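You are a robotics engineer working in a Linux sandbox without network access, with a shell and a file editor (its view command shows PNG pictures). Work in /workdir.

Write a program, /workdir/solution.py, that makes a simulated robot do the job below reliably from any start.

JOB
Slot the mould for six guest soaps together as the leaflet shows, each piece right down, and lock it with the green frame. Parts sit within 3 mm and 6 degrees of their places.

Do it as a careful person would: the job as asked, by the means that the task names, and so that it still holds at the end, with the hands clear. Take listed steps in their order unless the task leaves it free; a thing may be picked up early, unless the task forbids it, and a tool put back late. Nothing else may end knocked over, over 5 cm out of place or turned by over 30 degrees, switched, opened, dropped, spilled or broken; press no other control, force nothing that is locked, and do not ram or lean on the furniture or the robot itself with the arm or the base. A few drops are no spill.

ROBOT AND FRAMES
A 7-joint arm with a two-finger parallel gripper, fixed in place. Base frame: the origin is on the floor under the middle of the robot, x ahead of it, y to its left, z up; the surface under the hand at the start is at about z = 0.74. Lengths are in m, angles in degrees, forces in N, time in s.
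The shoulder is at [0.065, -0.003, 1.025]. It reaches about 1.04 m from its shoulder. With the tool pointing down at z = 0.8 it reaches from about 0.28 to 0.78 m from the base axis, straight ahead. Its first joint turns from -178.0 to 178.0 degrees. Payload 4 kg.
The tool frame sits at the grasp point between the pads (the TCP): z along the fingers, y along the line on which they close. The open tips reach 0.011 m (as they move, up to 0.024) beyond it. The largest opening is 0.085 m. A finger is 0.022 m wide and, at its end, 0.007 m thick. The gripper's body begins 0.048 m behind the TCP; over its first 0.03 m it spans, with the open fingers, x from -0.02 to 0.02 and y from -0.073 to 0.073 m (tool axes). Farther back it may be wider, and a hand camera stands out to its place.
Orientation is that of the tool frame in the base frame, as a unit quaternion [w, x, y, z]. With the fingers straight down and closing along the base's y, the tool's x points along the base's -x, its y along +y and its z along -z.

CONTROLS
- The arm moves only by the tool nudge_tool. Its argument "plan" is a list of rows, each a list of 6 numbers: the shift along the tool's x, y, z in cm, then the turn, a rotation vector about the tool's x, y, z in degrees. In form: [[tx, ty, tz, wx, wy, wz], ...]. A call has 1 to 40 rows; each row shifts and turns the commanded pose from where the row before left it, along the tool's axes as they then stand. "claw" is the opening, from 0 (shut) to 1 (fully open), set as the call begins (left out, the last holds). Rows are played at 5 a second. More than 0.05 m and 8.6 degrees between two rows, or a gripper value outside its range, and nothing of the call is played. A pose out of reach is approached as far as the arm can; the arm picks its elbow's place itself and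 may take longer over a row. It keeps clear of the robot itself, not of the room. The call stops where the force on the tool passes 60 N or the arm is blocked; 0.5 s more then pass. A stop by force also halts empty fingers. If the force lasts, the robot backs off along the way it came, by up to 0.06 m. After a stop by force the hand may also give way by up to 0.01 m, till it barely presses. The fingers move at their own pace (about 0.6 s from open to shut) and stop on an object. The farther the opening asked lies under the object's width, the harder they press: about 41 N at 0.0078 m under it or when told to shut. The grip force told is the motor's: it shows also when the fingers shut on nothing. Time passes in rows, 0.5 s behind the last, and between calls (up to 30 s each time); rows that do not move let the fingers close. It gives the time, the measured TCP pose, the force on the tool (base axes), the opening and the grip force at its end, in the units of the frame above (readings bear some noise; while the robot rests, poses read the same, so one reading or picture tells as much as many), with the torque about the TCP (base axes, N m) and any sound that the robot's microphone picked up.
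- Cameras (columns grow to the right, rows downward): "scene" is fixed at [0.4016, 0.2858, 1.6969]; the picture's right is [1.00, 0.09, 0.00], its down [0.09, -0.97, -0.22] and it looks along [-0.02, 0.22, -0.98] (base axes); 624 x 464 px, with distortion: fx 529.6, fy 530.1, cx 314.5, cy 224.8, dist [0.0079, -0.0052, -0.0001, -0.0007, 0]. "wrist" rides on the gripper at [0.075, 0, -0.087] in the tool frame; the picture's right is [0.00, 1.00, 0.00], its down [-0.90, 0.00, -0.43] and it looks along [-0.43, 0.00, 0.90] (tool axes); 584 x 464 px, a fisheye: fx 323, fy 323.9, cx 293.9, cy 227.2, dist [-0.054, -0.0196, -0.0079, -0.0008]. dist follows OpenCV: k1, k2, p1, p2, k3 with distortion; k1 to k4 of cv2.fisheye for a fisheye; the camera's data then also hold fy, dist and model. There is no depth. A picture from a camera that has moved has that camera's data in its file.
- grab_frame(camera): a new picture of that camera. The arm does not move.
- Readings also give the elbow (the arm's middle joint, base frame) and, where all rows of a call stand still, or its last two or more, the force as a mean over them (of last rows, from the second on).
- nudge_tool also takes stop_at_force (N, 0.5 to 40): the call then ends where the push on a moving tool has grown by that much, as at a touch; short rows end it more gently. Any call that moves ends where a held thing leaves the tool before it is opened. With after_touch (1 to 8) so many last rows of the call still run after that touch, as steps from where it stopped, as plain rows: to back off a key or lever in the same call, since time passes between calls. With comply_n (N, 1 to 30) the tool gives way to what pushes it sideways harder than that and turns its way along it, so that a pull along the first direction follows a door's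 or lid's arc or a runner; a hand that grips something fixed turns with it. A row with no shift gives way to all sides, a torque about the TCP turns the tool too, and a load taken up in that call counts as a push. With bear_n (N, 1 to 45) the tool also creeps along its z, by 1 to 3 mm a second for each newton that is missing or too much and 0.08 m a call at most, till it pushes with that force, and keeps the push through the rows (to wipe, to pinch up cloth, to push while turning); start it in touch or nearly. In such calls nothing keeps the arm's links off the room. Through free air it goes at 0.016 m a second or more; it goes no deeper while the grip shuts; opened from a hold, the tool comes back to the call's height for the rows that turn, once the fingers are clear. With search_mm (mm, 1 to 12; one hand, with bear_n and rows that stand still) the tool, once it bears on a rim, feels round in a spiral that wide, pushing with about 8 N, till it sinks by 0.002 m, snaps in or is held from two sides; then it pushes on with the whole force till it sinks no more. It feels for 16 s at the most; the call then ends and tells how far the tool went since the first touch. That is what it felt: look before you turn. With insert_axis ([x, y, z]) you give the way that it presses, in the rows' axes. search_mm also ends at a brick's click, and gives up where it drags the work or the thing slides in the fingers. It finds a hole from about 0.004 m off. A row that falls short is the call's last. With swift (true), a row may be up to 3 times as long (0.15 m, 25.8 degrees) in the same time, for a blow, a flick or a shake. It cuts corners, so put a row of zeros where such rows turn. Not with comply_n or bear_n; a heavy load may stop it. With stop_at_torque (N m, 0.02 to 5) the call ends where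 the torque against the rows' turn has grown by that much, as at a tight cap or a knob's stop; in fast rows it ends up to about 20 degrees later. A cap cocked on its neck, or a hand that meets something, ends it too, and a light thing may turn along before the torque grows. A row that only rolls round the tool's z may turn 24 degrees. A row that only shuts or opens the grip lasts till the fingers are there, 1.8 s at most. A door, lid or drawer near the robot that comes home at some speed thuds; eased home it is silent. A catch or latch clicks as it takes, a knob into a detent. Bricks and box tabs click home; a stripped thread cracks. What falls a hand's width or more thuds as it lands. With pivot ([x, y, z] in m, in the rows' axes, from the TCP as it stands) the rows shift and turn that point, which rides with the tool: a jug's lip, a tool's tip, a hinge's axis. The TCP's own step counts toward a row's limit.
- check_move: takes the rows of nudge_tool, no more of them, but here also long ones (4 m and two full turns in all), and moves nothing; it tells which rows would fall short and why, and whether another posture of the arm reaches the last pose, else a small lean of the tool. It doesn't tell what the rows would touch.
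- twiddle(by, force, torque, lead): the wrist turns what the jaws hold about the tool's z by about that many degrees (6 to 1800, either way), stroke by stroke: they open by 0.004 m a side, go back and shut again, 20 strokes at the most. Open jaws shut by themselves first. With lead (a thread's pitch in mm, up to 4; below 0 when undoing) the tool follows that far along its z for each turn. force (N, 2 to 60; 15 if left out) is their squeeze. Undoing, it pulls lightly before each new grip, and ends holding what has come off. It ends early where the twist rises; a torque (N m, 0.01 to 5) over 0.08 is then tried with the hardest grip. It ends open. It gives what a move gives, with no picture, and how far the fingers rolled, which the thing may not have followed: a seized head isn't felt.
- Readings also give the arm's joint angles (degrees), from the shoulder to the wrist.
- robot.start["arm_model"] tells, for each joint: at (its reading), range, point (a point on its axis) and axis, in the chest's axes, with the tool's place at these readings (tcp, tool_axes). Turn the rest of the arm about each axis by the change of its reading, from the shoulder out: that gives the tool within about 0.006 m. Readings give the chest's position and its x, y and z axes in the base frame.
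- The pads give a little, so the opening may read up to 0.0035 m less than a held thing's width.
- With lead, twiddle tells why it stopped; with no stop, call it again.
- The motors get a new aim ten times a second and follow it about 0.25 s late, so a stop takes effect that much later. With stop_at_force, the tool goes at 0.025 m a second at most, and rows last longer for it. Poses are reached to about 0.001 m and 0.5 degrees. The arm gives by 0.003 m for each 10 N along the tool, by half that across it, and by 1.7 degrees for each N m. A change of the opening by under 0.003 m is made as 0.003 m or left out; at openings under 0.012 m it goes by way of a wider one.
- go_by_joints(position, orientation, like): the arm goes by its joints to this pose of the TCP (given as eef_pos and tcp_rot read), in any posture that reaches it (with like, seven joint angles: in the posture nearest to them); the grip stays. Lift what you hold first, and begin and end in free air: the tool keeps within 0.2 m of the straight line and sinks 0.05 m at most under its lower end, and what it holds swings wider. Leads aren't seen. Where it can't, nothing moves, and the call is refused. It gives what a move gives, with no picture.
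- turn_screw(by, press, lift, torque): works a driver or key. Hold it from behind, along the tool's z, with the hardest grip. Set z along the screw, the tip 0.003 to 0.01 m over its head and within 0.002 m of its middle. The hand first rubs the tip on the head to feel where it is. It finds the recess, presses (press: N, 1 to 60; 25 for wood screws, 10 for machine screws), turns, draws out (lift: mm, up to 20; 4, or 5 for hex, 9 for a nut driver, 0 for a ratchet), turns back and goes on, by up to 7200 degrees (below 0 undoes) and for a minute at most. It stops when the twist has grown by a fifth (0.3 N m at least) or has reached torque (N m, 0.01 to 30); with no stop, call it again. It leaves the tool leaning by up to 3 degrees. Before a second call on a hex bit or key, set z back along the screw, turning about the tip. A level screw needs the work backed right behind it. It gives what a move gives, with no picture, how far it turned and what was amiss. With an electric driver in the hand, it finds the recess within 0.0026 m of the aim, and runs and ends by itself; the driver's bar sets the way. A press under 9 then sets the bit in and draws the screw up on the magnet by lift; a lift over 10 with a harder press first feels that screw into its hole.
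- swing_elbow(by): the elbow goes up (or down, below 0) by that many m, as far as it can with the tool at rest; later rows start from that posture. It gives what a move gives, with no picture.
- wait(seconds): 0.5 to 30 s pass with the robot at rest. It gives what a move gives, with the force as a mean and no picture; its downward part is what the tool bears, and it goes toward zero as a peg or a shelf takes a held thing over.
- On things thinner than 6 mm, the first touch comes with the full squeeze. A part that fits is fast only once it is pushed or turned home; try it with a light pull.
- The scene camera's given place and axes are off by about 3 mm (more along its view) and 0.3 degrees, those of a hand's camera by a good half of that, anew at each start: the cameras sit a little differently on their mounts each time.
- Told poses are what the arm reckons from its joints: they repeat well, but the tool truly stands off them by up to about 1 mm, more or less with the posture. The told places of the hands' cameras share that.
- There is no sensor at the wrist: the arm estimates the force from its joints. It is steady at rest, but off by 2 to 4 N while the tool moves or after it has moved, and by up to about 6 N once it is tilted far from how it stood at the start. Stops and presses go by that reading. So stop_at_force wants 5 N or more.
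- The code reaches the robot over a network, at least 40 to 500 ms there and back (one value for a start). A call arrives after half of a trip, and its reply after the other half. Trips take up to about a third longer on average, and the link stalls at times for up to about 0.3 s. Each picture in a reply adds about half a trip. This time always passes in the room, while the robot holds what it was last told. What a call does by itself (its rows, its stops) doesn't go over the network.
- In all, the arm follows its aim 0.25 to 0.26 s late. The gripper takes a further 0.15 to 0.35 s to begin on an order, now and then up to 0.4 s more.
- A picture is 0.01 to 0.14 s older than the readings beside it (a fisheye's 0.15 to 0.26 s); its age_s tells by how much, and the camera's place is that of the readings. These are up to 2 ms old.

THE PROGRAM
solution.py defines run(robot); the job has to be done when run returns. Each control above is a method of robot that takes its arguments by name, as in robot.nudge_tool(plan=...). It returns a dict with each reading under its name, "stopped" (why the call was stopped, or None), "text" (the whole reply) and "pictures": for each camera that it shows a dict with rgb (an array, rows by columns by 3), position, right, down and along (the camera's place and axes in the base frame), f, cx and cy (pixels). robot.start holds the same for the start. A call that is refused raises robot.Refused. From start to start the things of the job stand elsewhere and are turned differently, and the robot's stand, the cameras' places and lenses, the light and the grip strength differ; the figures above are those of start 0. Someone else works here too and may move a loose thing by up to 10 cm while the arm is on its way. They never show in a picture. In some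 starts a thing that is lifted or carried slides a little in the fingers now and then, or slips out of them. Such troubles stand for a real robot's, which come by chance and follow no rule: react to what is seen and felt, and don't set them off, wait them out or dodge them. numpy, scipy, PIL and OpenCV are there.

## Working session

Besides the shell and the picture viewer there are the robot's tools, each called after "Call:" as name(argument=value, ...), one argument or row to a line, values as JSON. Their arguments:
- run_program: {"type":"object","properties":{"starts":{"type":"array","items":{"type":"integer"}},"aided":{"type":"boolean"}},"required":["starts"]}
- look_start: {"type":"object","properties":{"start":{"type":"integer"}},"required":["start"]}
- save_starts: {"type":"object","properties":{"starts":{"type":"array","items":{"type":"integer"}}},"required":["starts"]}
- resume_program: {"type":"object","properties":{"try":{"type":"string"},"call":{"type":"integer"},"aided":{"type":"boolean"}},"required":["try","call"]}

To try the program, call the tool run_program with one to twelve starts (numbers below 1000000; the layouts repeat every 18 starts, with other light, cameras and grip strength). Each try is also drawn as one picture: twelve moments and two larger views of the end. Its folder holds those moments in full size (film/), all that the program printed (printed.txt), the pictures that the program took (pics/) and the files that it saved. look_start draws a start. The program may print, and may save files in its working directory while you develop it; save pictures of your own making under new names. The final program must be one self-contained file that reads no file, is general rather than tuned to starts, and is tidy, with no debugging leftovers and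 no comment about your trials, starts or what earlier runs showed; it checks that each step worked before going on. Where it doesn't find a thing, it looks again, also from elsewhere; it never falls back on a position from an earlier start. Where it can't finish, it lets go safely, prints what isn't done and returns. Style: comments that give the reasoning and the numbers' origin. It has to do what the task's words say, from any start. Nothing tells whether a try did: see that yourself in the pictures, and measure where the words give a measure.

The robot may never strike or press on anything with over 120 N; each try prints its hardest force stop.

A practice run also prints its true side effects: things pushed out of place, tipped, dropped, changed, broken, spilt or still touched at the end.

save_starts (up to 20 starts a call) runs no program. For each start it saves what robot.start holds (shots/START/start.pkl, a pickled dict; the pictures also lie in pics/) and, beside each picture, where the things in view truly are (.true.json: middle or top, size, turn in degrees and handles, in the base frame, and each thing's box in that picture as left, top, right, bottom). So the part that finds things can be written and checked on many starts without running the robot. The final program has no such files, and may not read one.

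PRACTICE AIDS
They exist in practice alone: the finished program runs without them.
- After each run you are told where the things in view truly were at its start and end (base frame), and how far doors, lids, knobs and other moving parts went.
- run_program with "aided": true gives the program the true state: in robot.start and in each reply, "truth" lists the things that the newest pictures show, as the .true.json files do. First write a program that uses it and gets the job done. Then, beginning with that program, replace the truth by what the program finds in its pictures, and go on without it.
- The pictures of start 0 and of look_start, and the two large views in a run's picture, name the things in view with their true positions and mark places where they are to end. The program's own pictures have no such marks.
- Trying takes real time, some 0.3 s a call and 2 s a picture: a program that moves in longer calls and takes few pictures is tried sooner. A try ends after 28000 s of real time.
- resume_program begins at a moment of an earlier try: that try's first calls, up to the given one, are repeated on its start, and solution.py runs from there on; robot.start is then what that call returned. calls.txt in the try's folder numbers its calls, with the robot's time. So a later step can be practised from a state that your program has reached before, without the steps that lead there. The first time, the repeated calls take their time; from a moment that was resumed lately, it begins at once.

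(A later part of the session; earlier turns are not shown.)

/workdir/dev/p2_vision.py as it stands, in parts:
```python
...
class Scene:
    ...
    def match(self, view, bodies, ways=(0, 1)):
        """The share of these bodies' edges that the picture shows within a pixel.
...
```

Call:
resume_program(
  try="022_start6",
  call=368,
)

```text
start 6: the program ran to its end; ended at 799 s after 2 calls; force stops 0; side effects: soap end1 is still touched; picture: runs/024_start6/film.png
truly, at the start (base frame, m): mould base middle [0.563, 0.363, 0.748], turned -30.0 degrees; mould side middle [0.289, 0.475, 0.773], turned -135.0 degrees; mould side middle [0.32, 0.444, 0.773], turned -135.0 degrees; mould end middle [0.556, 0.122, 0.769], turned -45.0 degrees; mould end middle [0.642, 0.208, 0.769], turned -45.0 degrees; short divider middle [0.588, 0.089, 0.769], turned -45.0 degrees; short divider middle [0.675, 0.176, 0.769], turned -45.0 degrees; long divider middle [0.353, 0.411, 0.77], turned 45.0 degrees; clamping frame middle [0.428, 0.239, 0.757], turned -48.0 degrees
truly, at the end (base frame, m): mould base middle [0.563, 0.363, 0.748], turned -30.0 degrees; mould side middle [0.289, 0.475, 0.773], turned -135.0 degrees; mould side middle [0.32, 0.444, 0.773], turned -135.0 degrees; mould end middle [0.556, 0.122, 0.769], turned -45.0 degrees; mould end middle [0.49, -0.146, 1.042], turned 161.0 degrees; short divider middle [0.589, 0.09, 0.769], turned -45.0 degrees; short divider middle [0.674, 0.178, 0.769], turned 135.0 degrees; long divider middle [0.353, 0.412, 0.77], turned 45.0 degrees; clamping frame middle [0.428, 0.239, 0.757], turned -48.0 degrees
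clock: 791.6
eef_pos: [0.5564, 0.0915, 0.9999]
tcp_rot: [0.173, 0.299, 0.814, 0.467]
wrist_force: [0.7, -1.2, 0.5]
wrist_torque: [0.11, 0.02, -0.12]
width: 0.0081
grip_force: 23.0
joint angles: [-22.5, 22.7, -4.1, 122.2, 92.9, -52.0, 48.4]
elbow: [0.208, -0.0669, 1.4128]
joints allow a turn about the tool's z of: [220.0, -120.0]
chest position: [-0.0001, 0.0001, 1.0248]
chest axes: [[1.0, 0.0, 0.0], [0.0, 1.0, 0.0], [0.0, 0.0, 1.0]]
[-22.5, 22.7, -4.1, 122.2, 92.9, -52.0, 48.4] [0.5564, 0.0915, 0.9999] [0.173, 0.299, 0.814, 0.467] 0.0081
REFUSED [np.float64(0.4904833590196926), np.float64(-0.1465056695057205), 1.07] [-19, 19.2, 0, 78.6, 0, 82.2, 90] it found no way there; nothing moved
OK [16.6, 25.9, 57.1, 79.0, 158.3, -86.6, -69.8] [0.4902, -0.1465, 1.0698] None 0.0081
```

```bash
cd /workdir; python3 - <<'EOF'
import pickle,glob,numpy as np
s=pickle.load(open(sorted(glob.glob('shots/6/start.pkl'))[0],'rb'))
m=s['arm_model']; p=np.array(m['point'])
print(np.array(s["chest position"]) + [p[0, 0], p[0, 1], p[1, 2]], np.linalg.norm(p[[3,5]]-p[[1,3]],axis=1), np.linalg.norm(np.array(m['tcp'])-p[5]))
print(m['range'])
EOF
grep -h -E "swung" runs/02[0-3]*/printed.txt runs/01[6-9]*/printed.txt | sed -e 's/ *\[snap \([0-9]*\)\]/ #\1/g' | grep -E "\] \[.*, -[0-9.]+, -?[0-9.]+\] " | cut -c1-150 | head -20
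```

```text
[5.9900e-02 1.0000e-04 1.0248e+00] [0.42081802 0.31441384] 0.30950016155084636
[[-175.0, 175.0], [-126.0, 126.0], [-175.0, 175.0], [2.0, 145.0], [-175.0, 175.0], [-117.0, 117.0], [-175.0, 175.0]]
   swung [ -21.   16.    0.  135.   77.  -49. -123.] [-22.4, 15.8, -1.4, 135.0, 78.0, -48.1, -123.7] 345.9 None
   swung [-24.  22.   0. 124.  95. -57.  51.] [-25.9, 21.8, -1.9, 124.2, 95.7, -56.1, 50.2] 773.4 None
   swung [-19.  22.   0. 122.  92. -53.  48.] [-19.6, 22.1, -0.7, 122.4, 92.6, -52.8, 48.0] 13.1 None
```

```bash
cd /workdir; cat > solution.py <<'EOF'
import numpy as np
from scipy.spatial.transform import Rotation
DEG=np.pi/180
def pose(x=0.0, y=0.0, z=0.0, yaw=0.0, pitch=0.0):
    T=np.eye(4); T[:3,:3]=Rotation.from_euler('ZY',[yaw,pitch],degrees=True).as_matrix(); T[:3,3]=x,y,z; return T
def forward(j):
    return (pose(0.0599,0,1.0248,j[0],j[1])@pose(z=0.4208,yaw=-j[2],pitch=j[3])@pose(z=0.3144,yaw=-j[4],pitch=j[5])@pose(z=0.3095,yaw=180-j[6]))
def run(robot):
    np.set_printoptions(suppress=True,precision=3)
    s=robot.start
    cur=[s]
    T=forward(s["joint angles"]); print(T[:3,3],s["eef_pos"],np.roll(Rotation.from_matrix(T[:3,:3]).as_quat(),1),s["tcp_rot"])
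    def swing(j,splits=2):
        T=forward(j)
        try:
            cur[0]=r=robot.go_by_joints(position=T[:3,3].tolist(),orientation=np.roll(Rotation.from_matrix(T[:3,:3]).as_quat(),1).tolist(),like=[float(a) for a in j])
            print("OK",np.round(j),r["joint angles"],r["eef_pos"],r["stopped"],r["width"],r["clock"]); return True
        except robot.Refused as e:
            print("REFUSED",np.round(j),T[:3,3],e)
            half=np.mean([cur[0]["joint angles"],j],axis=0)-[0,8,0,0,0,0,0]
            return splits>0 and swing(half,splits-1) and swing(j,splits-1)
    goal=np.array([19.7,46.3,0,44.9,0,88.9,25.3]); j0=np.array(s["joint angles"])
    for k in np.linspace(0,1,9): print(forward(j0+(goal-j0)*k)[:3,3])
    print(swing(goal))
    print(swing(j0))
    print(swing(np.array([-19,19.2,0,78.6,0,82.2,90])))
EOF
```

```text
(no output)
```

Call:
resume_program(
  try="022_start6",
  call=368,
)

```text
start 6: the program ran to its end; ended at 808 s after 10 calls; force stops 0; side effects: soap end1 is still touched; picture: runs/025_start6/film.png
truly, at the start (base frame, m): mould base middle [0.563, 0.363, 0.748], turned -30.0 degrees; mould side middle [0.289, 0.475, 0.773], turned -135.0 degrees; mould side middle [0.32, 0.444, 0.773], turned -135.0 degrees; mould end middle [0.556, 0.122, 0.769], turned -45.0 degrees; mould end middle [0.642, 0.208, 0.769], turned -45.0 degrees; short divider middle [0.588, 0.089, 0.769], turned -45.0 degrees; short divider middle [0.675, 0.176, 0.769], turned -45.0 degrees; long divider middle [0.353, 0.411, 0.77], turned 45.0 degrees; clamping frame middle [0.428, 0.239, 0.757], turned -48.0 degrees
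truly, at the end (base frame, m): mould base middle [0.563, 0.363, 0.748], turned -30.0 degrees; mould side middle [0.289, 0.475, 0.773], turned -135.0 degrees; mould side middle [0.32, 0.444, 0.773], turned -135.0 degrees; mould end middle [0.556, 0.122, 0.769], turned -45.0 degrees; mould end middle [0.486, -0.146, 1.043], turned 161.0 degrees; short divider middle [0.589, 0.09, 0.769], turned -45.0 degrees; short divider middle [0.674, 0.178, 0.769], turned 135.0 degrees; long divider middle [0.353, 0.412, 0.77], turned 45.0 degrees; clamping frame middle [0.428, 0.239, 0.757], turned -48.0 degrees
[0.558 0.089 1.   ] [0.5564, 0.0915, 0.9999] [0.174 0.299 0.814 0.466] [0.173, 0.299, 0.814, 0.467]
[0.558 0.089 1.   ]
[0.666 0.028 1.002]
[ 0.744 -0.026  1.016]
[ 0.789 -0.061  1.026]
[ 0.803 -0.067  1.025]
[ 0.794 -0.039  1.013]
[0.763 0.024 0.997]
[0.712 0.111 0.989]
[0.642 0.208 0.999]
REFUSED [20. 46.  0. 45.  0. 89. 25.] [0.642 0.208 0.999] it found no way there; nothing moved
REFUSED [-1. 26. -2. 84. 46. 18. 37.] [ 0.796 -0.067  1.129] it found no way there; nothing moved
OK [-12.  17.  -3. 103.  70. -17.  43.] [-12.0, 16.7, -3.1, 102.4, 71.7, -16.5, 40.6] [0.7321, -0.0232, 1.1562] None 0.0081 794.6
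REFUSED [-1. 26. -2. 84. 46. 18. 37.] [ 0.796 -0.067  1.129] it found no way there; nothing moved
False
OK [-22.  23.  -4. 122.  93. -52.  48.] [-23.3, 23.0, -4.8, 122.2, 92.7, -52.0, 49.1] [0.5575, 0.0899, 0.9993] None 0.0081 797.6
True
REFUSED [-19.  19.   0.  79.   0.  82.  90.] [ 0.485 -0.146  1.07 ] it found no way there; nothing moved
REFUSED [-21.  13.  -2. 100.  46.  15.  70.] [ 0.642 -0.261  1.139] it found no way there; nothing moved
OK [-22.  10.  -4. 111.  70. -18.  59.] [-21.1, 10.0, -2.2, 111.2, 69.4, -18.5, 59.2] [0.6675, -0.1104, 1.1539] None 0.0081 800.7
OK [-21.  13.  -2. 100.  46.  15.  70.] [-22.8, 13.1, -4.1, 100.3, 46.3, 15.2, 69.7] [0.6418, -0.261, 1.1388] None 0.0081 803.3
OK [-19.  19.   0.  79.   0.  82.  90.] [-20.7, 19.2, -2.3, 78.6, 0.9, 82.1, 89.3] [0.4856, -0.1463, 1.0704] None 0.0081 807.5
True
```

```bash
cd /workdir; cat > solution.py <<'EOF'
import numpy as np
from scipy.spatial.transform import Rotation
from scipy.optimize import least_squares
DEG=np.pi/180
def pose(x=0.0, y=0.0, z=0.0, yaw=0.0, pitch=0.0):
    T=np.eye(4); T[:3,:3]=Rotation.from_euler('ZY',[yaw,pitch],degrees=True).as_matrix(); T[:3,3]=x,y,z; return T
def forward(j):
    return (pose(0.0599,0,1.0248,j[0],j[1])@pose(z=0.4208,yaw=-j[2],pitch=j[3])@pose(z=0.3144,yaw=-j[4],pitch=j[5])@pose(z=0.3095,yaw=180-j[6]))
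def run(robot):
    np.set_printoptions(suppress=True,precision=3)
    s=robot.start
    cur=[s]
    def swing(j,splits=2):
        T=forward(j)
        try:
            cur[0]=r=robot.go_by_joints(position=T[:3,3].tolist(),orientation=np.roll(Rotation.from_matrix(T[:3,:3]).as_quat(),1).tolist(),like=[float(a) for a in j])
            print("  OK",np.round(j),r["joint angles"],r["eef_pos"],r["stopped"],r["width"],r["clock"]); return True
        except robot.Refused as e:
            print("  REFUSED",np.round(j),T[:3,3],e)
            half=np.mean([cur[0]["joint angles"],j],axis=0)
            mid=(T[:3,3]+cur[0]["eef_pos"])/2+[0,0,0.04]
            a=least_squares(lambda a: forward([a[0],a[1],0,a[2],*half[4:]])[:3,3]-mid,[half[0],20,90],bounds=([-170,-30,10],[170,70,135])).x
            half=np.r_[a[:2],0,a[2],half[4:]]
            return splits>0 and swing(half,splits-1) and swing(j,splits-1)
    goal=np.array([19.7,46.3,0,44.9,0,88.9,25.3]); j0=np.array(s["joint angles"])
    for j in goal,j0,[-19,19.2,0,78.6,0,82.2,90],[-24,22,0,124,-85,57,-129],goal,[10,10,0,132,-150,25,-100],goal,[60,22,0,124,-70,-50,130],[-21,16,0,135,77,-49,-123],goal:
        print(swing(np.array(j)))
EOF
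```

```text
(no output)
```

Call:
resume_program(
  try="022_start6",
  call=368,
)

```text
start 6: the program ran to its end; ended at 911 s after 45 calls; force stops 0; side effects: soap end1 is still touched; picture: runs/026_start6/film.png
truly, at the start (base frame, m): mould base middle [0.563, 0.363, 0.748], turned -30.0 degrees; mould side middle [0.289, 0.475, 0.773], turned -135.0 degrees; mould side middle [0.32, 0.444, 0.773], turned -135.0 degrees; mould end middle [0.556, 0.122, 0.769], turned -45.0 degrees; mould end middle [0.642, 0.208, 0.769], turned -45.0 degrees; short divider middle [0.588, 0.089, 0.769], turned -45.0 degrees; short divider middle [0.675, 0.176, 0.769], turned -45.0 degrees; long divider middle [0.353, 0.411, 0.77], turned 45.0 degrees; clamping frame middle [0.428, 0.239, 0.757], turned -48.0 degrees
truly, at the end (base frame, m): mould base middle [0.563, 0.363, 0.748], turned -30.0 degrees; mould side middle [0.289, 0.475, 0.773], turned -135.0 degrees; mould side middle [0.32, 0.444, 0.773], turned -135.0 degrees; mould end middle [0.556, 0.122, 0.769], turned -45.0 degrees; mould end middle [0.578, 0.107, 1.047], turned 86.0 degrees; short divider middle [0.589, 0.09, 0.769], turned -45.0 degrees; short divider middle [0.674, 0.178, 0.769], turned 135.0 degrees; long divider middle [0.353, 0.412, 0.77], turned 45.0 degrees; clamping frame middle [0.428, 0.239, 0.757], turned -48.0 degrees
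moved
  OK [ -7.  24.   0. 103. -75.  57. -38.] [-6.8, 24.3, 0.6, 102.8, -74.5, 56.8, -37.8] [0.6054, 0.1823, 1.0602] None 0.0081 859.0
  REFUSED [  10   10    0  132 -150   25 -100] [0.569 0.156 1.04 ] it found no way there; nothing moved
  OK [  -2.   12.    0.  124. -112.   41.  -69.] [-2.0, 12.2, 0.2, 124.5, -112.3, 41.1, -68.8] [0.5873, 0.1692, 1.0902] None 0.0081 863.0
  OK [  10   10    0  132 -150   25 -100] [8.4, 10.0, -1.7, 131.8, -150.2, 24.5, -99.4] [0.5694, 0.1561, 1.0396] None 0.0081 866.8
True
  REFUSED [20. 46.  0. 45.  0. 89. 25.] [0.642 0.208 0.999] it found no way there; nothing moved
  REFUSED [ -7.  25.   0. 103. -75.  57. -37.] [0.606 0.182 1.06 ] it found no way there; nothing moved
  OK [  -2.   12.    0.  125. -113.   41.  -68.] [-1.9, 12.1, 0.1, 124.6, -112.7, 40.7, -68.2] [0.5878, 0.1691, 1.0898] None 0.0081 871.1
  OK [ -7.  25.   0. 103. -75.  57. -37.] [-7.3, 24.5, 0.0, 103.2, -75.0, 56.6, -36.9] [0.6051, 0.1826, 1.0589] None 0.0081 874.8
  OK [20. 46.  0. 45.  0. 89. 25.] [19.8, 46.1, 0.8, 45.1, -0.7, 88.7, 25.8] [0.6419, 0.2083, 1.0001] None 0.0081 881.7
True
  REFUSED [ 60  22   0 124 -70 -50 130] [0.509 0.332 1.035] it found no way there; nothing moved
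  OK [ 22.  13.   0. 107. -35.  19.  78.] [18.4, 13.4, -3.9, 106.6, -32.8, 19.2, 76.2] [0.5755, 0.2702, 1.0576] None 0.0081 886.5
  REFUSED [ 60  22   0 124 -70 -50 130] [0.509 0.332 1.035] it found no way there; nothing moved
  OK [ 38.   9.   0. 121. -51. -15. 103.] [39.7, 8.5, 1.7, 121.5, -50.5, -14.9, 102.2] [0.5422, 0.3007, 1.0861] None 0.0081 889.3
  OK [ 60  22   0 124 -70 -50 130] [60.3, 22.0, 0.7, 124.1, -69.6, -49.4, 129.6] [0.509, 0.332, 1.0341] None 0.0081 891.9
True
  REFUSED [ -21   16    0  135   77  -49 -123] [0.527 0.065 1.002] it found no way there; nothing moved
  OK [ 22.  19.   0. 135.   4. -49.   3.] [19.9, 18.7, -1.9, 134.8, 3.9, -48.7, 3.8] [0.5864, 0.2279, 1.0629] None 0.0081 899.5
  OK [ -21   16    0  135   77  -49 -123] [-22.0, 16.1, -0.7, 134.7, 78.1, -48.9, -123.6] [0.5266, 0.0642, 1.0018] None 0.0081 907.1
True
  REFUSED [20. 46.  0. 45.  0. 89. 25.] [0.642 0.208 0.999] it found no way there; nothing moved
  REFUSED [ 22.  10.   0. 113.  39.  20. -49.] [0.584 0.136 1.041] it found no way there; nothing moved
  OK [  4.   3.   0. 130.  59. -14. -86.] [-2.4, 2.9, -6.6, 129.2, 58.7, -13.7, -86.6] [0.5553, 0.1004, 1.0614] None 0.0081 910.6
  REFUSED [ 22.  10.   0. 113.  39.  20. -49.] [0.584 0.136 1.041] it found no way there; nothing moved
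False
```

```bash
cd /workdir; cut -c1-150 runs/026_start6/printed.txt; cat runs/023_start6/printed.txt | cut -c1-150 | head -30
```

```text
  REFUSED [20. 46.  0. 45.  0. 89. 25.] [0.642 0.208 0.999] it found no way there; nothing moved
  REFUSED [ 23.  12.   0. 112.  46.  18.  37.] [0.599 0.15  1.04 ] it found no way there; nothing moved
  OK [  4.   7.   0. 125.  70. -17.  43.] [0.9, 6.6, -3.2, 125.0, 69.9, -16.6, 42.8] [0.5776, 0.1205, 1.06] None 0.0081 794.6
  OK [ 23.  12.   0. 112.  46.  18.  37.] [22.5, 12.3, -0.3, 111.8, 47.2, 18.4, 36.2] [0.5996, 0.1501, 1.0396] None 0.0081 797.2
  OK [20. 46.  0. 45.  0. 89. 25.] [18.9, 46.2, -1.5, 45.2, 0.8, 88.6, 24.9] [0.6422, 0.2081, 0.999] None 0.0081 801.7
True
  REFUSED [-22.  23.  -4. 122.  93. -52.  48.] [0.558 0.089 1.   ] it found no way there; nothing moved
  OK [ 23.  12.   0. 112.  47.  18.  37.] [24.0, 12.3, 1.6, 111.8, 45.9, 18.4, 37.5] [0.5996, 0.1485, 1.0393] None 0.0081 806.5
  REFUSED [-22.  23.  -4. 122.  93. -52.  48.] [0.558 0.089 1.   ] it found no way there; nothing moved
  OK [  4.   7.   0. 125.  69. -17.  43.] [-0.6, 6.7, -4.6, 124.9, 70.0, -16.3, 42.7] [0.5783, 0.1187, 1.06] None 0.0081 809.3
  OK [-22.  23.  -4. 122.  93. -52.  48.] [-22.3, 22.8, -3.6, 122.3, 92.6, -52.4, 49.0] [0.5575, 0.0891, 0.9996] None 0.0081 812.0
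True
  REFUSED [-19.  19.   0.  79.   0.  82.  90.] [ 0.485 -0.146  1.07 ] it found no way there; nothing moved
  REFUSED [  4.  -5.   0. 126.  46.  15.  70.] [ 0.521 -0.029  1.075] it found no way there; nothing moved
  OK [ -8.  -2.   0. 132.  69. -19.  59.] [-13.6, -1.6, -5.5, 132.0, 71.5, -19.2, 57.4] [0.5393, 0.0305, 1.0767] None 0.0081 814.9
  OK [  4.  -5.   0. 126.  46.  15.  70.] [0.0, -4.6, -3.1, 126.5, 46.6, 14.3, 69.3] [0.5214, -0.029, 1.0745] None 0.0081 817.5
  OK [-19.  19.   0.  79.   0.  82.  90.] [-18.0, 19.0, 1.6, 79.0, -0.4, 81.8, 90.5] [0.4851, -0.1462, 1.0697] None 0.0081 821.9
True
  REFUSED [ -24   22    0  124  -85   57 -129] [0.539 0.07  1.002] it found no way there; nothing moved
  REFUSED [-30.  14.   0.  99. -43.  69. -19.] [ 0.512 -0.038  1.076] it found no way there; nothing moved
  OK [-26.  11.   0.  86. -22.  76.  36.] [-23.4, 10.9, 3.6, 86.2, -22.4, 76.0, 36.6] [0.498, -0.0923, 1.1132] None 0.0081 825.9
  OK [-30.  14.   0.  99. -43.  69. -19.] [-27.9, 13.5, 3.5, 98.9, -43.4, 70.2, -18.4] [0.5116, -0.0385, 1.0759] None 0.0081 829.7
  OK [ -24   22    0  124  -85   57 -129] [-24.7, 22.0, -0.5, 124.0, -84.7, 57.0, -128.8] [0.5386, 0.0694, 1.0022] None 0.0081 839.4
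True
  REFUSED [20. 46.  0. 45.  0. 89. 25.] [0.642 0.208 0.999] it found no way there; nothing moved
  OK [ -7.  30.   0.  81. -42.  73. -52.] [-6.8, 29.9, -0.1, 80.9, -42.2, 73.0, -51.7] [0.5901, 0.1391, 1.0408] None 0.0081 846.6
  OK [20. 46.  0. 45.  0. 89. 25.] [19.1, 46.0, -1.1, 45.5, 0.6, 88.4, 25.0] [0.6414, 0.2084, 1.0002] None 0.0081 852.0
True
  REFUSED [  10   10    0  132 -150   25 -100] [0.569 0.156 1.04 ] it found no way there; nothing moved
  OK [ -7.  24.   0. 103. -75.  57. -38.] [-6.8, 24.3, 0.6, 102.8, -74.5, 56.8, -37.8] [0.6054, 0.1823, 1.0602] None 0.0081 859.0
  REFUSED [  10   10    0  132 -150   25 -100] [0.569 0.156 1.04 ] it found no way there; nothing moved
  OK [  -2.   12.    0.  124. -112.   41.  -69.] [-2.0, 12.2, 0.2, 124.5, -112.3, 41.1, -68.8] [0.5873, 0.1692, 1.0902] None 0.0081 863.0
  OK [  10   10    0  132 -150   25 -100] [8.4, 10.0, -1.7, 131.8, -150.2, 24.5, -99.4] [0.5694, 0.1561, 1.0396] None 0.0081 866.8
True
  REFUSED [20. 46.  0. 45.  0. 89. 25.] [0.642 0.208 0.999] it found no way there; nothing moved
  REFUSED [ -7.  25.   0. 103. -75.  57. -37.] [0.606 0.182 1.06 ] it found no way there; nothing moved
  OK [  -2.   12.    0.  125. -113.   41.  -68.] [-1.9, 12.1, 0.1, 124.6, -112.7, 40.7, -68.2] [0.5878, 0.1691, 1.0898] None 0.0081 871.1
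  OK [ -7.  25.   0. 103. -75.  57. -37.] [-7.3, 24.5, 0.0, 103.2, -75.0, 56.6, -36.9] [0.6051, 0.1826, 1.0589] None 0.0081 874.8
  OK [20. 46.  0. 45.  0. 89. 25.] [19.8, 46.1, 0.8, 45.1, -0.7, 88.7, 25.8] [0.6419, 0.2083, 1.0001] None 0.0081 881.7
True
  REFUSED [ 60  22   0 124 -70 -50 130] [0.509 0.332 1.035] it found no way there; nothing moved
  OK [ 22.  13.   0. 107. -35.  19.  78.] [18.4, 13.4, -3.9, 106.6, -32.8, 19.2, 76.2] [0.5755, 0.2702, 1.0576] None 0.0081 886.5
  REFUSED [ 60  22   0 124 -70 -50 130] [0.509 0.332 1.035] it found no way there; nothing moved
  OK [ 38.   9.   0. 121. -51. -15. 103.] [39.7, 8.5, 1.7, 121.5, -50.5, -14.9, 102.2] [0.5422, 0.3007, 1.0861] None 0.0081 889.3
  OK [ 60  22   0 124 -70 -50 130] [60.3, 22.0, 0.7, 124.1, -69.6, -49.4, 129.6] [0.509, 0.332, 1.0341] None 0.0081 891.9
True
  REFUSED [ -21   16    0  135   77  -49 -123] [0.527 0.065 1.002] it found no way there; nothing moved
  OK [ 22.  19.   0. 135.   4. -49.   3.] [19.9, 18.7, -1.9, 134.8, 3.9, -48.7, 3.8] [0.5864, 0.2279, 1.0629] None 0.0081 899.5
  OK [ -21   16    0  135   77  -49 -123] [-22.0, 16.1, -0.7, 134.7, 78.1, -48.9, -123.6] [0.5266, 0.0642, 1.0018] None 0.0081 907.1
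True
  REFUSED [20. 46.  0. 45.  0. 89. 25.] [0.642 0.208 0.999] it found no way there; nothing moved
  REFUSED [ 22.  10.   0. 113.  39.  20. -49.] [0.584 0.136 1.041] it found no way there; nothing moved
  OK [  4.   3.   0. 130.  59. -14. -86.] [-2.4, 2.9, -6.6, 129.2, 58.7, -13.7, -86.6] [0.5553, 0.1004, 1.0614] None 0.0081 910.6
  REFUSED [ 22.  10.   0. 113.  39.  20. -49.] [0.584 0.136 1.041] it found no way there; nothing moved
False
   swung [ 8. 19.  0. 79. -0. 82. 90.] [8.1, 19.1, 0.5, 78.7, -0.3, 82.1, 90.6] 3.7 None
   swung [-19.  22.   0. 122.  92. -53.  48.] [-19.6, 22.1, -0.7, 122.4, 92.6, -52.8, 48.0] 13.1 None
True
[-20.4, 41.4, -1.4, 126.9, 76.0, -55.4, 77.2]
[-21.3, 22.6, -2.4, 122.4, 92.9, -52.9, 48.5]
   swung [-19.  19.   0.  79.   0.  82.  90.] [-20.8, 19.3, -2.0, 78.6, 0.7, 82.2, 89.4] 24.3 None
straighten True
[-20.7, 18.8, -2.0, 70.1, 0.7, 91.1, 89.5]
   swung [-19.  19.   0.  79.   0.  82.  90.] [-20.9, 19.3, -2.2, 78.6, 0.8, 82.2, 89.3] 26.9 None
```

```bash
cd /workdir; cat > /tmp/rule.py <<'EOF'
import numpy as np,re
from scipy.spatial.transform import Rotation, Slerp
np.set_printoptions(suppress=True,precision=2,linewidth=200)
def pose(x=0.0, y=0.0, z=0.0, yaw=0.0, pitch=0.0):
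    T=np.eye(4); T[:3,:3]=Rotation.from_euler('ZY',[yaw,pitch],degrees=True).as_matrix(); T[:3,3]=x,y,z; return T
def forward(j):
    return (pose(0.0599,0,1.0248,j[0],j[1])@pose(z=0.4208,yaw=-j[2],pitch=j[3])@pose(z=0.3144,yaw=-j[4],pitch=j[5])@pose(z=0.3095,yaw=180-j[6]))
ang=lambda a,b:np.degrees(np.arccos(np.clip(a@b,-1,1)))
rows=[]
for run in ('025','026'):
  cur=np.array([-22.5, 22.7, -4.1, 122.2, 92.9, -52.0, 48.4])
  for l in open(f'runs/{run}_start6/printed.txt'):
    m=re.match(r'\s*(OK|REFUSED) \[([^\]]*)\] \[([^\]]*)\]',l)
    if not m: continue
    j=np.array(m[2].split(),float)
    Ts=[forward(cur+(j-cur)*k) for k in np.linspace(0,1,21)]
    P=np.array([T[:3,3] for T in Ts]); d=P[-1]-P[0]
    t=np.clip((P-P[0])@d/(d@d),0,1); dev=np.linalg.norm(P-P[0]-t[:,None]*d,axis=1).max()
    sink=min(P[0,2],P[-1,2])-P[:,2].min()
    g=[T[2,:3] for T in Ts]
    tot=ang(g[0],g[-1]); far=max(ang(g[0],x) for x in g); det=max(ang(g[0],x)+ang(x,g[-1]) for x in g)-tot
    near=max(min(ang(g[0],x),ang(x,g[-1])) for x in g)
    sl=Slerp([0,1],Rotation.from_matrix([Ts[0][:3,:3],Ts[-1][:3,:3]]))(np.linspace(0,1,21))
    od=max(np.degrees((sl.inv()*Rotation.from_matrix(T[:3,:3])).magnitude().min()) for T in Ts)
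    tilt=[ang(T[:3,2],np.array([0,0,-1.])) for T in Ts]
    rows.append((m[1],dev,sink,tot,far,det,near,od,tilt[0],tilt[-1],max(tilt),np.abs(j-cur).max()))
    if m[1]=='OK': cur=np.array(m[3].split(','),float)
print('dev sink gtot gfar gdetour gnear odev tilt0 tilt1 tiltmax dj')
for r in sorted(rows): print('%-8s'%r[0],' '.join('%6.2f'%x for x in r[1:]))
EOF
python3 /tmp/rule.py
```

```text
dev sink gtot gfar gdetour gnear odev tilt0 tilt1 tiltmax dj
OK         0.00   0.00  42.06  42.06   2.53  21.49   2.12  22.42  39.78  39.78  55.60
OK         0.01   0.00  22.94  22.94   2.46  12.63   2.47   0.24  22.72  22.72  54.50
OK         0.01   0.00  48.59  48.59   0.84  24.39   0.49  67.80  60.74  67.85  37.70
OK         0.01   0.00  48.50  48.50   0.83  24.31   0.50  60.57  67.84  67.87  37.20
OK         0.01   0.00  81.49  81.49   9.87  44.07   3.80  60.52  39.80  60.52  76.80
OK         0.01   0.00  45.47  45.47   0.16  22.65   1.24  60.30  55.21  60.30  37.60
OK         0.01   0.00  32.63  32.63   0.09  16.23   1.29  60.33  67.27  67.27  35.10
OK         0.01   0.00  25.94  25.94   0.32  13.09   2.44  44.90  60.26  60.26  34.20
OK         0.02   0.00   9.86   9.86   0.05   4.82   2.09  59.71  55.56  59.71  35.00
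OK         0.02   0.00   9.85   9.85   0.03   4.68   1.96  55.76  59.60  59.60  35.70
OK         0.02   0.00  95.62  95.62  19.68  56.12   6.17  39.63  60.50  60.50 110.60
OK         0.02   0.00  40.05  40.05   9.06  23.69   5.34  40.05   0.00  40.05  76.70
OK         0.02   0.00  21.73  21.73   0.07  10.78   1.89  59.91  58.78  59.91  33.40
OK         0.02   0.00  10.70  10.70   0.80   5.47   2.84  57.76  49.34  57.76  34.20
OK         0.02   0.00   9.95   9.95   0.26   4.86   2.68  66.82  57.03  66.82  33.50
OK         0.02   0.00  11.63  11.63   0.02   5.65   1.56  44.56  55.80  55.80  35.40
OK         0.02   0.00  45.82  45.82   1.06  22.42   1.13  59.20  68.15  68.17  37.50
OK         0.02   0.00  11.93  11.93   0.05   5.80   1.60  55.88  44.78  55.88  34.60
OK         0.02   0.00  45.19  45.19   1.03  22.06   1.12  67.70  59.58  67.77  37.70
OK         0.02   0.00  87.11  87.11   3.00  44.37   7.48  75.20  60.56  75.23 126.80
OK         0.03   0.00  14.61  14.61   1.96   7.86   3.37  59.71  67.23  67.23  35.00
OK         0.03   0.00  14.83  14.83   2.19   8.29   3.46  67.43  59.60  67.43  35.50
OK         0.03   0.00  26.94  26.94   0.41  13.54   2.44  59.98  66.71  66.71  34.00
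OK         0.03   0.00  84.49  84.49   2.61  43.27   8.34  67.09  74.95  76.46 126.60
OK         0.03   0.01  49.05  49.05   0.17  23.99  11.94  49.05   0.00  49.05  67.70
OK         0.05   0.00  45.19  45.19   4.06  23.51  10.45   0.16  45.27  45.27  69.70
OK         0.06   0.01  59.50  59.50  18.25  38.73   6.09  59.50   0.00  59.50  75.00
OK         0.06   0.01  60.03  60.03  18.15  38.69   6.04   0.22  59.93  59.93  75.60
OK         0.06   0.01  56.49  56.49   0.10  27.29  10.17  56.49   0.00  56.49  66.80
OK         0.07   0.00  44.78  44.78   1.15  22.87   9.52  44.78   0.00  44.78  70.60
OK         0.07   0.00  45.31  45.31   1.19  23.13   9.36   0.28  45.05  45.05  70.60
REFUSED    0.02   0.00  32.13  32.13   0.57  16.11   2.82  56.04  42.72  56.04  37.60
REFUSED    0.02   0.00  16.45  16.45   0.47   8.38   2.22  67.43  57.99  67.43  34.50
REFUSED    0.02   0.01  39.89  39.89  15.01  26.12  10.05   0.24  39.78  39.78 109.50
REFUSED    0.03   0.00  60.29  60.29  69.40  53.07 136.85   0.24  60.50  60.50 219.50
REFUSED    0.04   0.00   2.18   8.93  17.15   8.93   9.98  59.71  57.99  61.15  70.00
REFUSED    0.05   0.00  86.66  86.66   9.09  45.68   3.15  59.20  60.74  69.24  75.50
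REFUSED    0.05   0.00  86.16  86.16   8.86  45.47   3.25  60.57  59.58  69.25  75.20
REFUSED    0.05   0.00  54.73  54.73   2.26  27.15   8.29  44.90  67.27  67.27  69.20
REFUSED    0.05   0.02  60.52  81.49  55.80  52.27 122.87  60.52   0.00  60.52 153.80
REFUSED    0.06   0.00  70.16  70.16   3.96  35.81   9.05  60.30  42.72  60.30  74.60
REFUSED    0.06   0.00  15.82  15.82   2.94   9.32   6.64  44.56  59.60  59.60  70.40
REFUSED    0.06   0.00  15.35  15.35   2.98   9.11   6.53  59.71  44.78  59.71  70.00
REFUSED    0.06   0.00  29.37  29.37   2.25  14.50   8.03  59.91  49.34  59.91  67.40
REFUSED    0.07   0.00  26.54  26.67   2.57  13.26   9.86  59.98  57.03  60.11  67.00
REFUSED    0.14   0.00 127.41 131.23  48.88  86.14  29.28  67.09  60.56  80.88 252.60
REFUSED    0.20   0.01  67.35  67.35  33.22  49.27  40.33   0.16  67.27  67.27 138.70
REFUSED    0.21   0.00  59.91  59.91  19.16  34.07  41.16  59.91   0.00  59.91 134.40
REFUSED    0.21   0.00  59.98  59.98  18.90  34.08  40.99  59.98   0.00  59.98 134.00
REFUSED    0.23   0.00  60.57 103.38 101.43  72.84 132.26  60.57   0.00  73.78 150.20
REFUSED    0.23   0.00  60.89  73.55 100.20  72.45 132.44   0.22  60.74  73.34 150.60
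REFUSED    0.26   0.01  60.30  77.36  54.64  50.54  49.44  60.30   0.00  60.30 148.60
REFUSED    0.29   0.01  59.85  59.85   4.88  29.78  31.04   0.28  59.60  59.60 140.60
REFUSED    0.29   0.01  59.71  59.71   4.81  29.66  31.04  59.71   0.00  59.71 141.00
REFUSED    0.29   0.01  59.71  59.71   4.81  29.66  31.04  59.71   0.00  59.71 141.00
```

```bash
cd /workdir; nproc; grep -l "swing refused" runs/*/printed.txt; grep -h -B2 -A2 "swing refused" runs/0{0,1}*/printed.txt runs/02[01]*/printed.txt | cut -c1-170 | head -40; cat dev/t21.py; grep -n "joints(\|\.swing(\|straighten" dev/p*.py
```

```text
2
runs/022_start6/printed.txt
exec(open('/workdir/dev/t20.py').read().split("if __name__")[0])
res=pickle.load(open('/tmp/drops.pkl','rb'))
def fake_table(j):
    def f():
        grid=plan_grid(j.base.local[:2,3]); R=inv(j.racks[0].local); R2=j.racks[0].local
        # work area: table edge 0.14 before the long rack's middle, leaflet 0.2 behind; nothing else
        rad=(j.base.local[:2,3]-j.arm.shoulder[:2]); ax=R2[:2,0]*np.sign(R2[:2,0]@rad)
        d=(grid-R2[:2,3])@ax
        return grid,np.uint8(np.clip(np.minimum(d+.15,.22-d)*1e3,0,99))
    return f
def route_of(j,p):
    g,place=j.way_back(p,[])
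    if g is not None:
        if p.shape is FRAME: return 'frame'
        return 'rack' if place[2,2]>.95 and abs(place[2,3]-.746)<.002 else 'shelf' if p.shape.lowest(place)>.756 else 'table'
    if j.way_out(p)[0] is not None: return 'slide'
def ev(r):
    seed,out,u=r; j,p,k,strays=restore(seed,out); j.clearances=fake_table(j); t=time.process_time(); log=[]
    d='%s k%d u%.2f n%d %s'%(p.shape.name,k,u,len(strays),describe(p))
    for s in list(strays):
        seat=next((q for q in chain(*j.free_seats(s.shape)) if j.sits(s,q)),None)
        if seat is not None: j.seats[s]=seat; s.local,s.parent=inv(j.base.local)@s.local,j.base; strays.remove(s); log.append('seated')
        elif s.shape is FRAME and within(level(s.local,TABLE_Z),s.local,spread(1,1,2,2,2,1)) or any(within(j.homes[s]@pose(yaw=a),s.local,spread(20,3,2.5,12,2,3)) for a in (0,180)): strays.remove(s); log.append('stock')
    while strays:
        for s in sorted(strays,key=lambda p:-apply(p.local,p.shape.middle)[2]):
            r=route_of(j,s)
            if r: log.append(r); s.local=j.homes[s]; strays.remove(s); break
        else:
            s=strays[0]
            if j.frame not in strays and 'park' not in log and j.room(s.shape,s.local,[j.frame])<.08:
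                log.append('park'); j.frame.local=j.homes[j.frame]=pose(-.3,.5,.74); continue
            if not j.seats or j.room(s.shape,s.local,[j.base])>.03: log.append('none'); d+=' || '+strays[0].shape.name+' '+describe(strays[0]); break
            s=max(j.seats,key=lambda p:ORDER.index(p.shape)); j.seats.pop(s); s.local,s.parent=j.homes[s],None; log.append('out')
    return seed,log,d,time.process_time()-t
if __name__=='__main__':
    sel=[int(a) for a in sys.argv[1:]]
    R=Pool(2).map(ev,[r for r in res if not sel or r[0] in sel],1)
    from collections import Counter
    print(Counter(x for r in R for x in r[1]),'max time %.1f'%max(r[3] for r in R))
    print(Counter('none' if 'none' in r[1] else 'out' if 'out' in r[1] else 'ok' for r in R))
    for r in R:
        if 'none' in r[1] or 'out' in r[1] or sel: print(r[0],r[2],' '.join(r[1]),'%.0fs'%r[3])
    pickle.dump(R,open('/tmp/routes.pkl','wb'))
dev/p3_arm.py:92:    def joints(self, T, like=None):
dev/p3_arm.py:101:        if abs(roll) > 90 if like is None else self.joints(like)[5] < 0:
dev/p3_arm.py:119:        low, high = self.joints(T), self.joints(self.aloft(T), like=T)
dev/p3_arm.py:177:            self.reading, self.seen = self.robot.go_by_joints(
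dev/p3_arm.py:178:                position=goal[:3, 3].tolist(), like=self.joints(goal, like),
dev/p3_arm.py:181:            say("   swing refused", np.array(self.joints(goal, like)))  #DBG
dev/p3_arm.py:184:        say("   swung", np.array(self.joints(goal, like)).round(), self.reading["joint angles"], self.reading["clock"], self.reading["stopped"])  #DBG
dev/p3_arm.py:189:    def straighten(self):
dev/p3_arm.py:192:        return any(self.swing(pose(*self.shoulder[:2], TABLE_Z + 0.33, yaw=np.arctan2(y, x) / DEG + aside)
dev/p3_arm.py:200:        if not (self.swing(over, goal) or self.straighten() and self.swing(over, goal)):
dev/p6_job.py:405:        self.arm.straighten()
```

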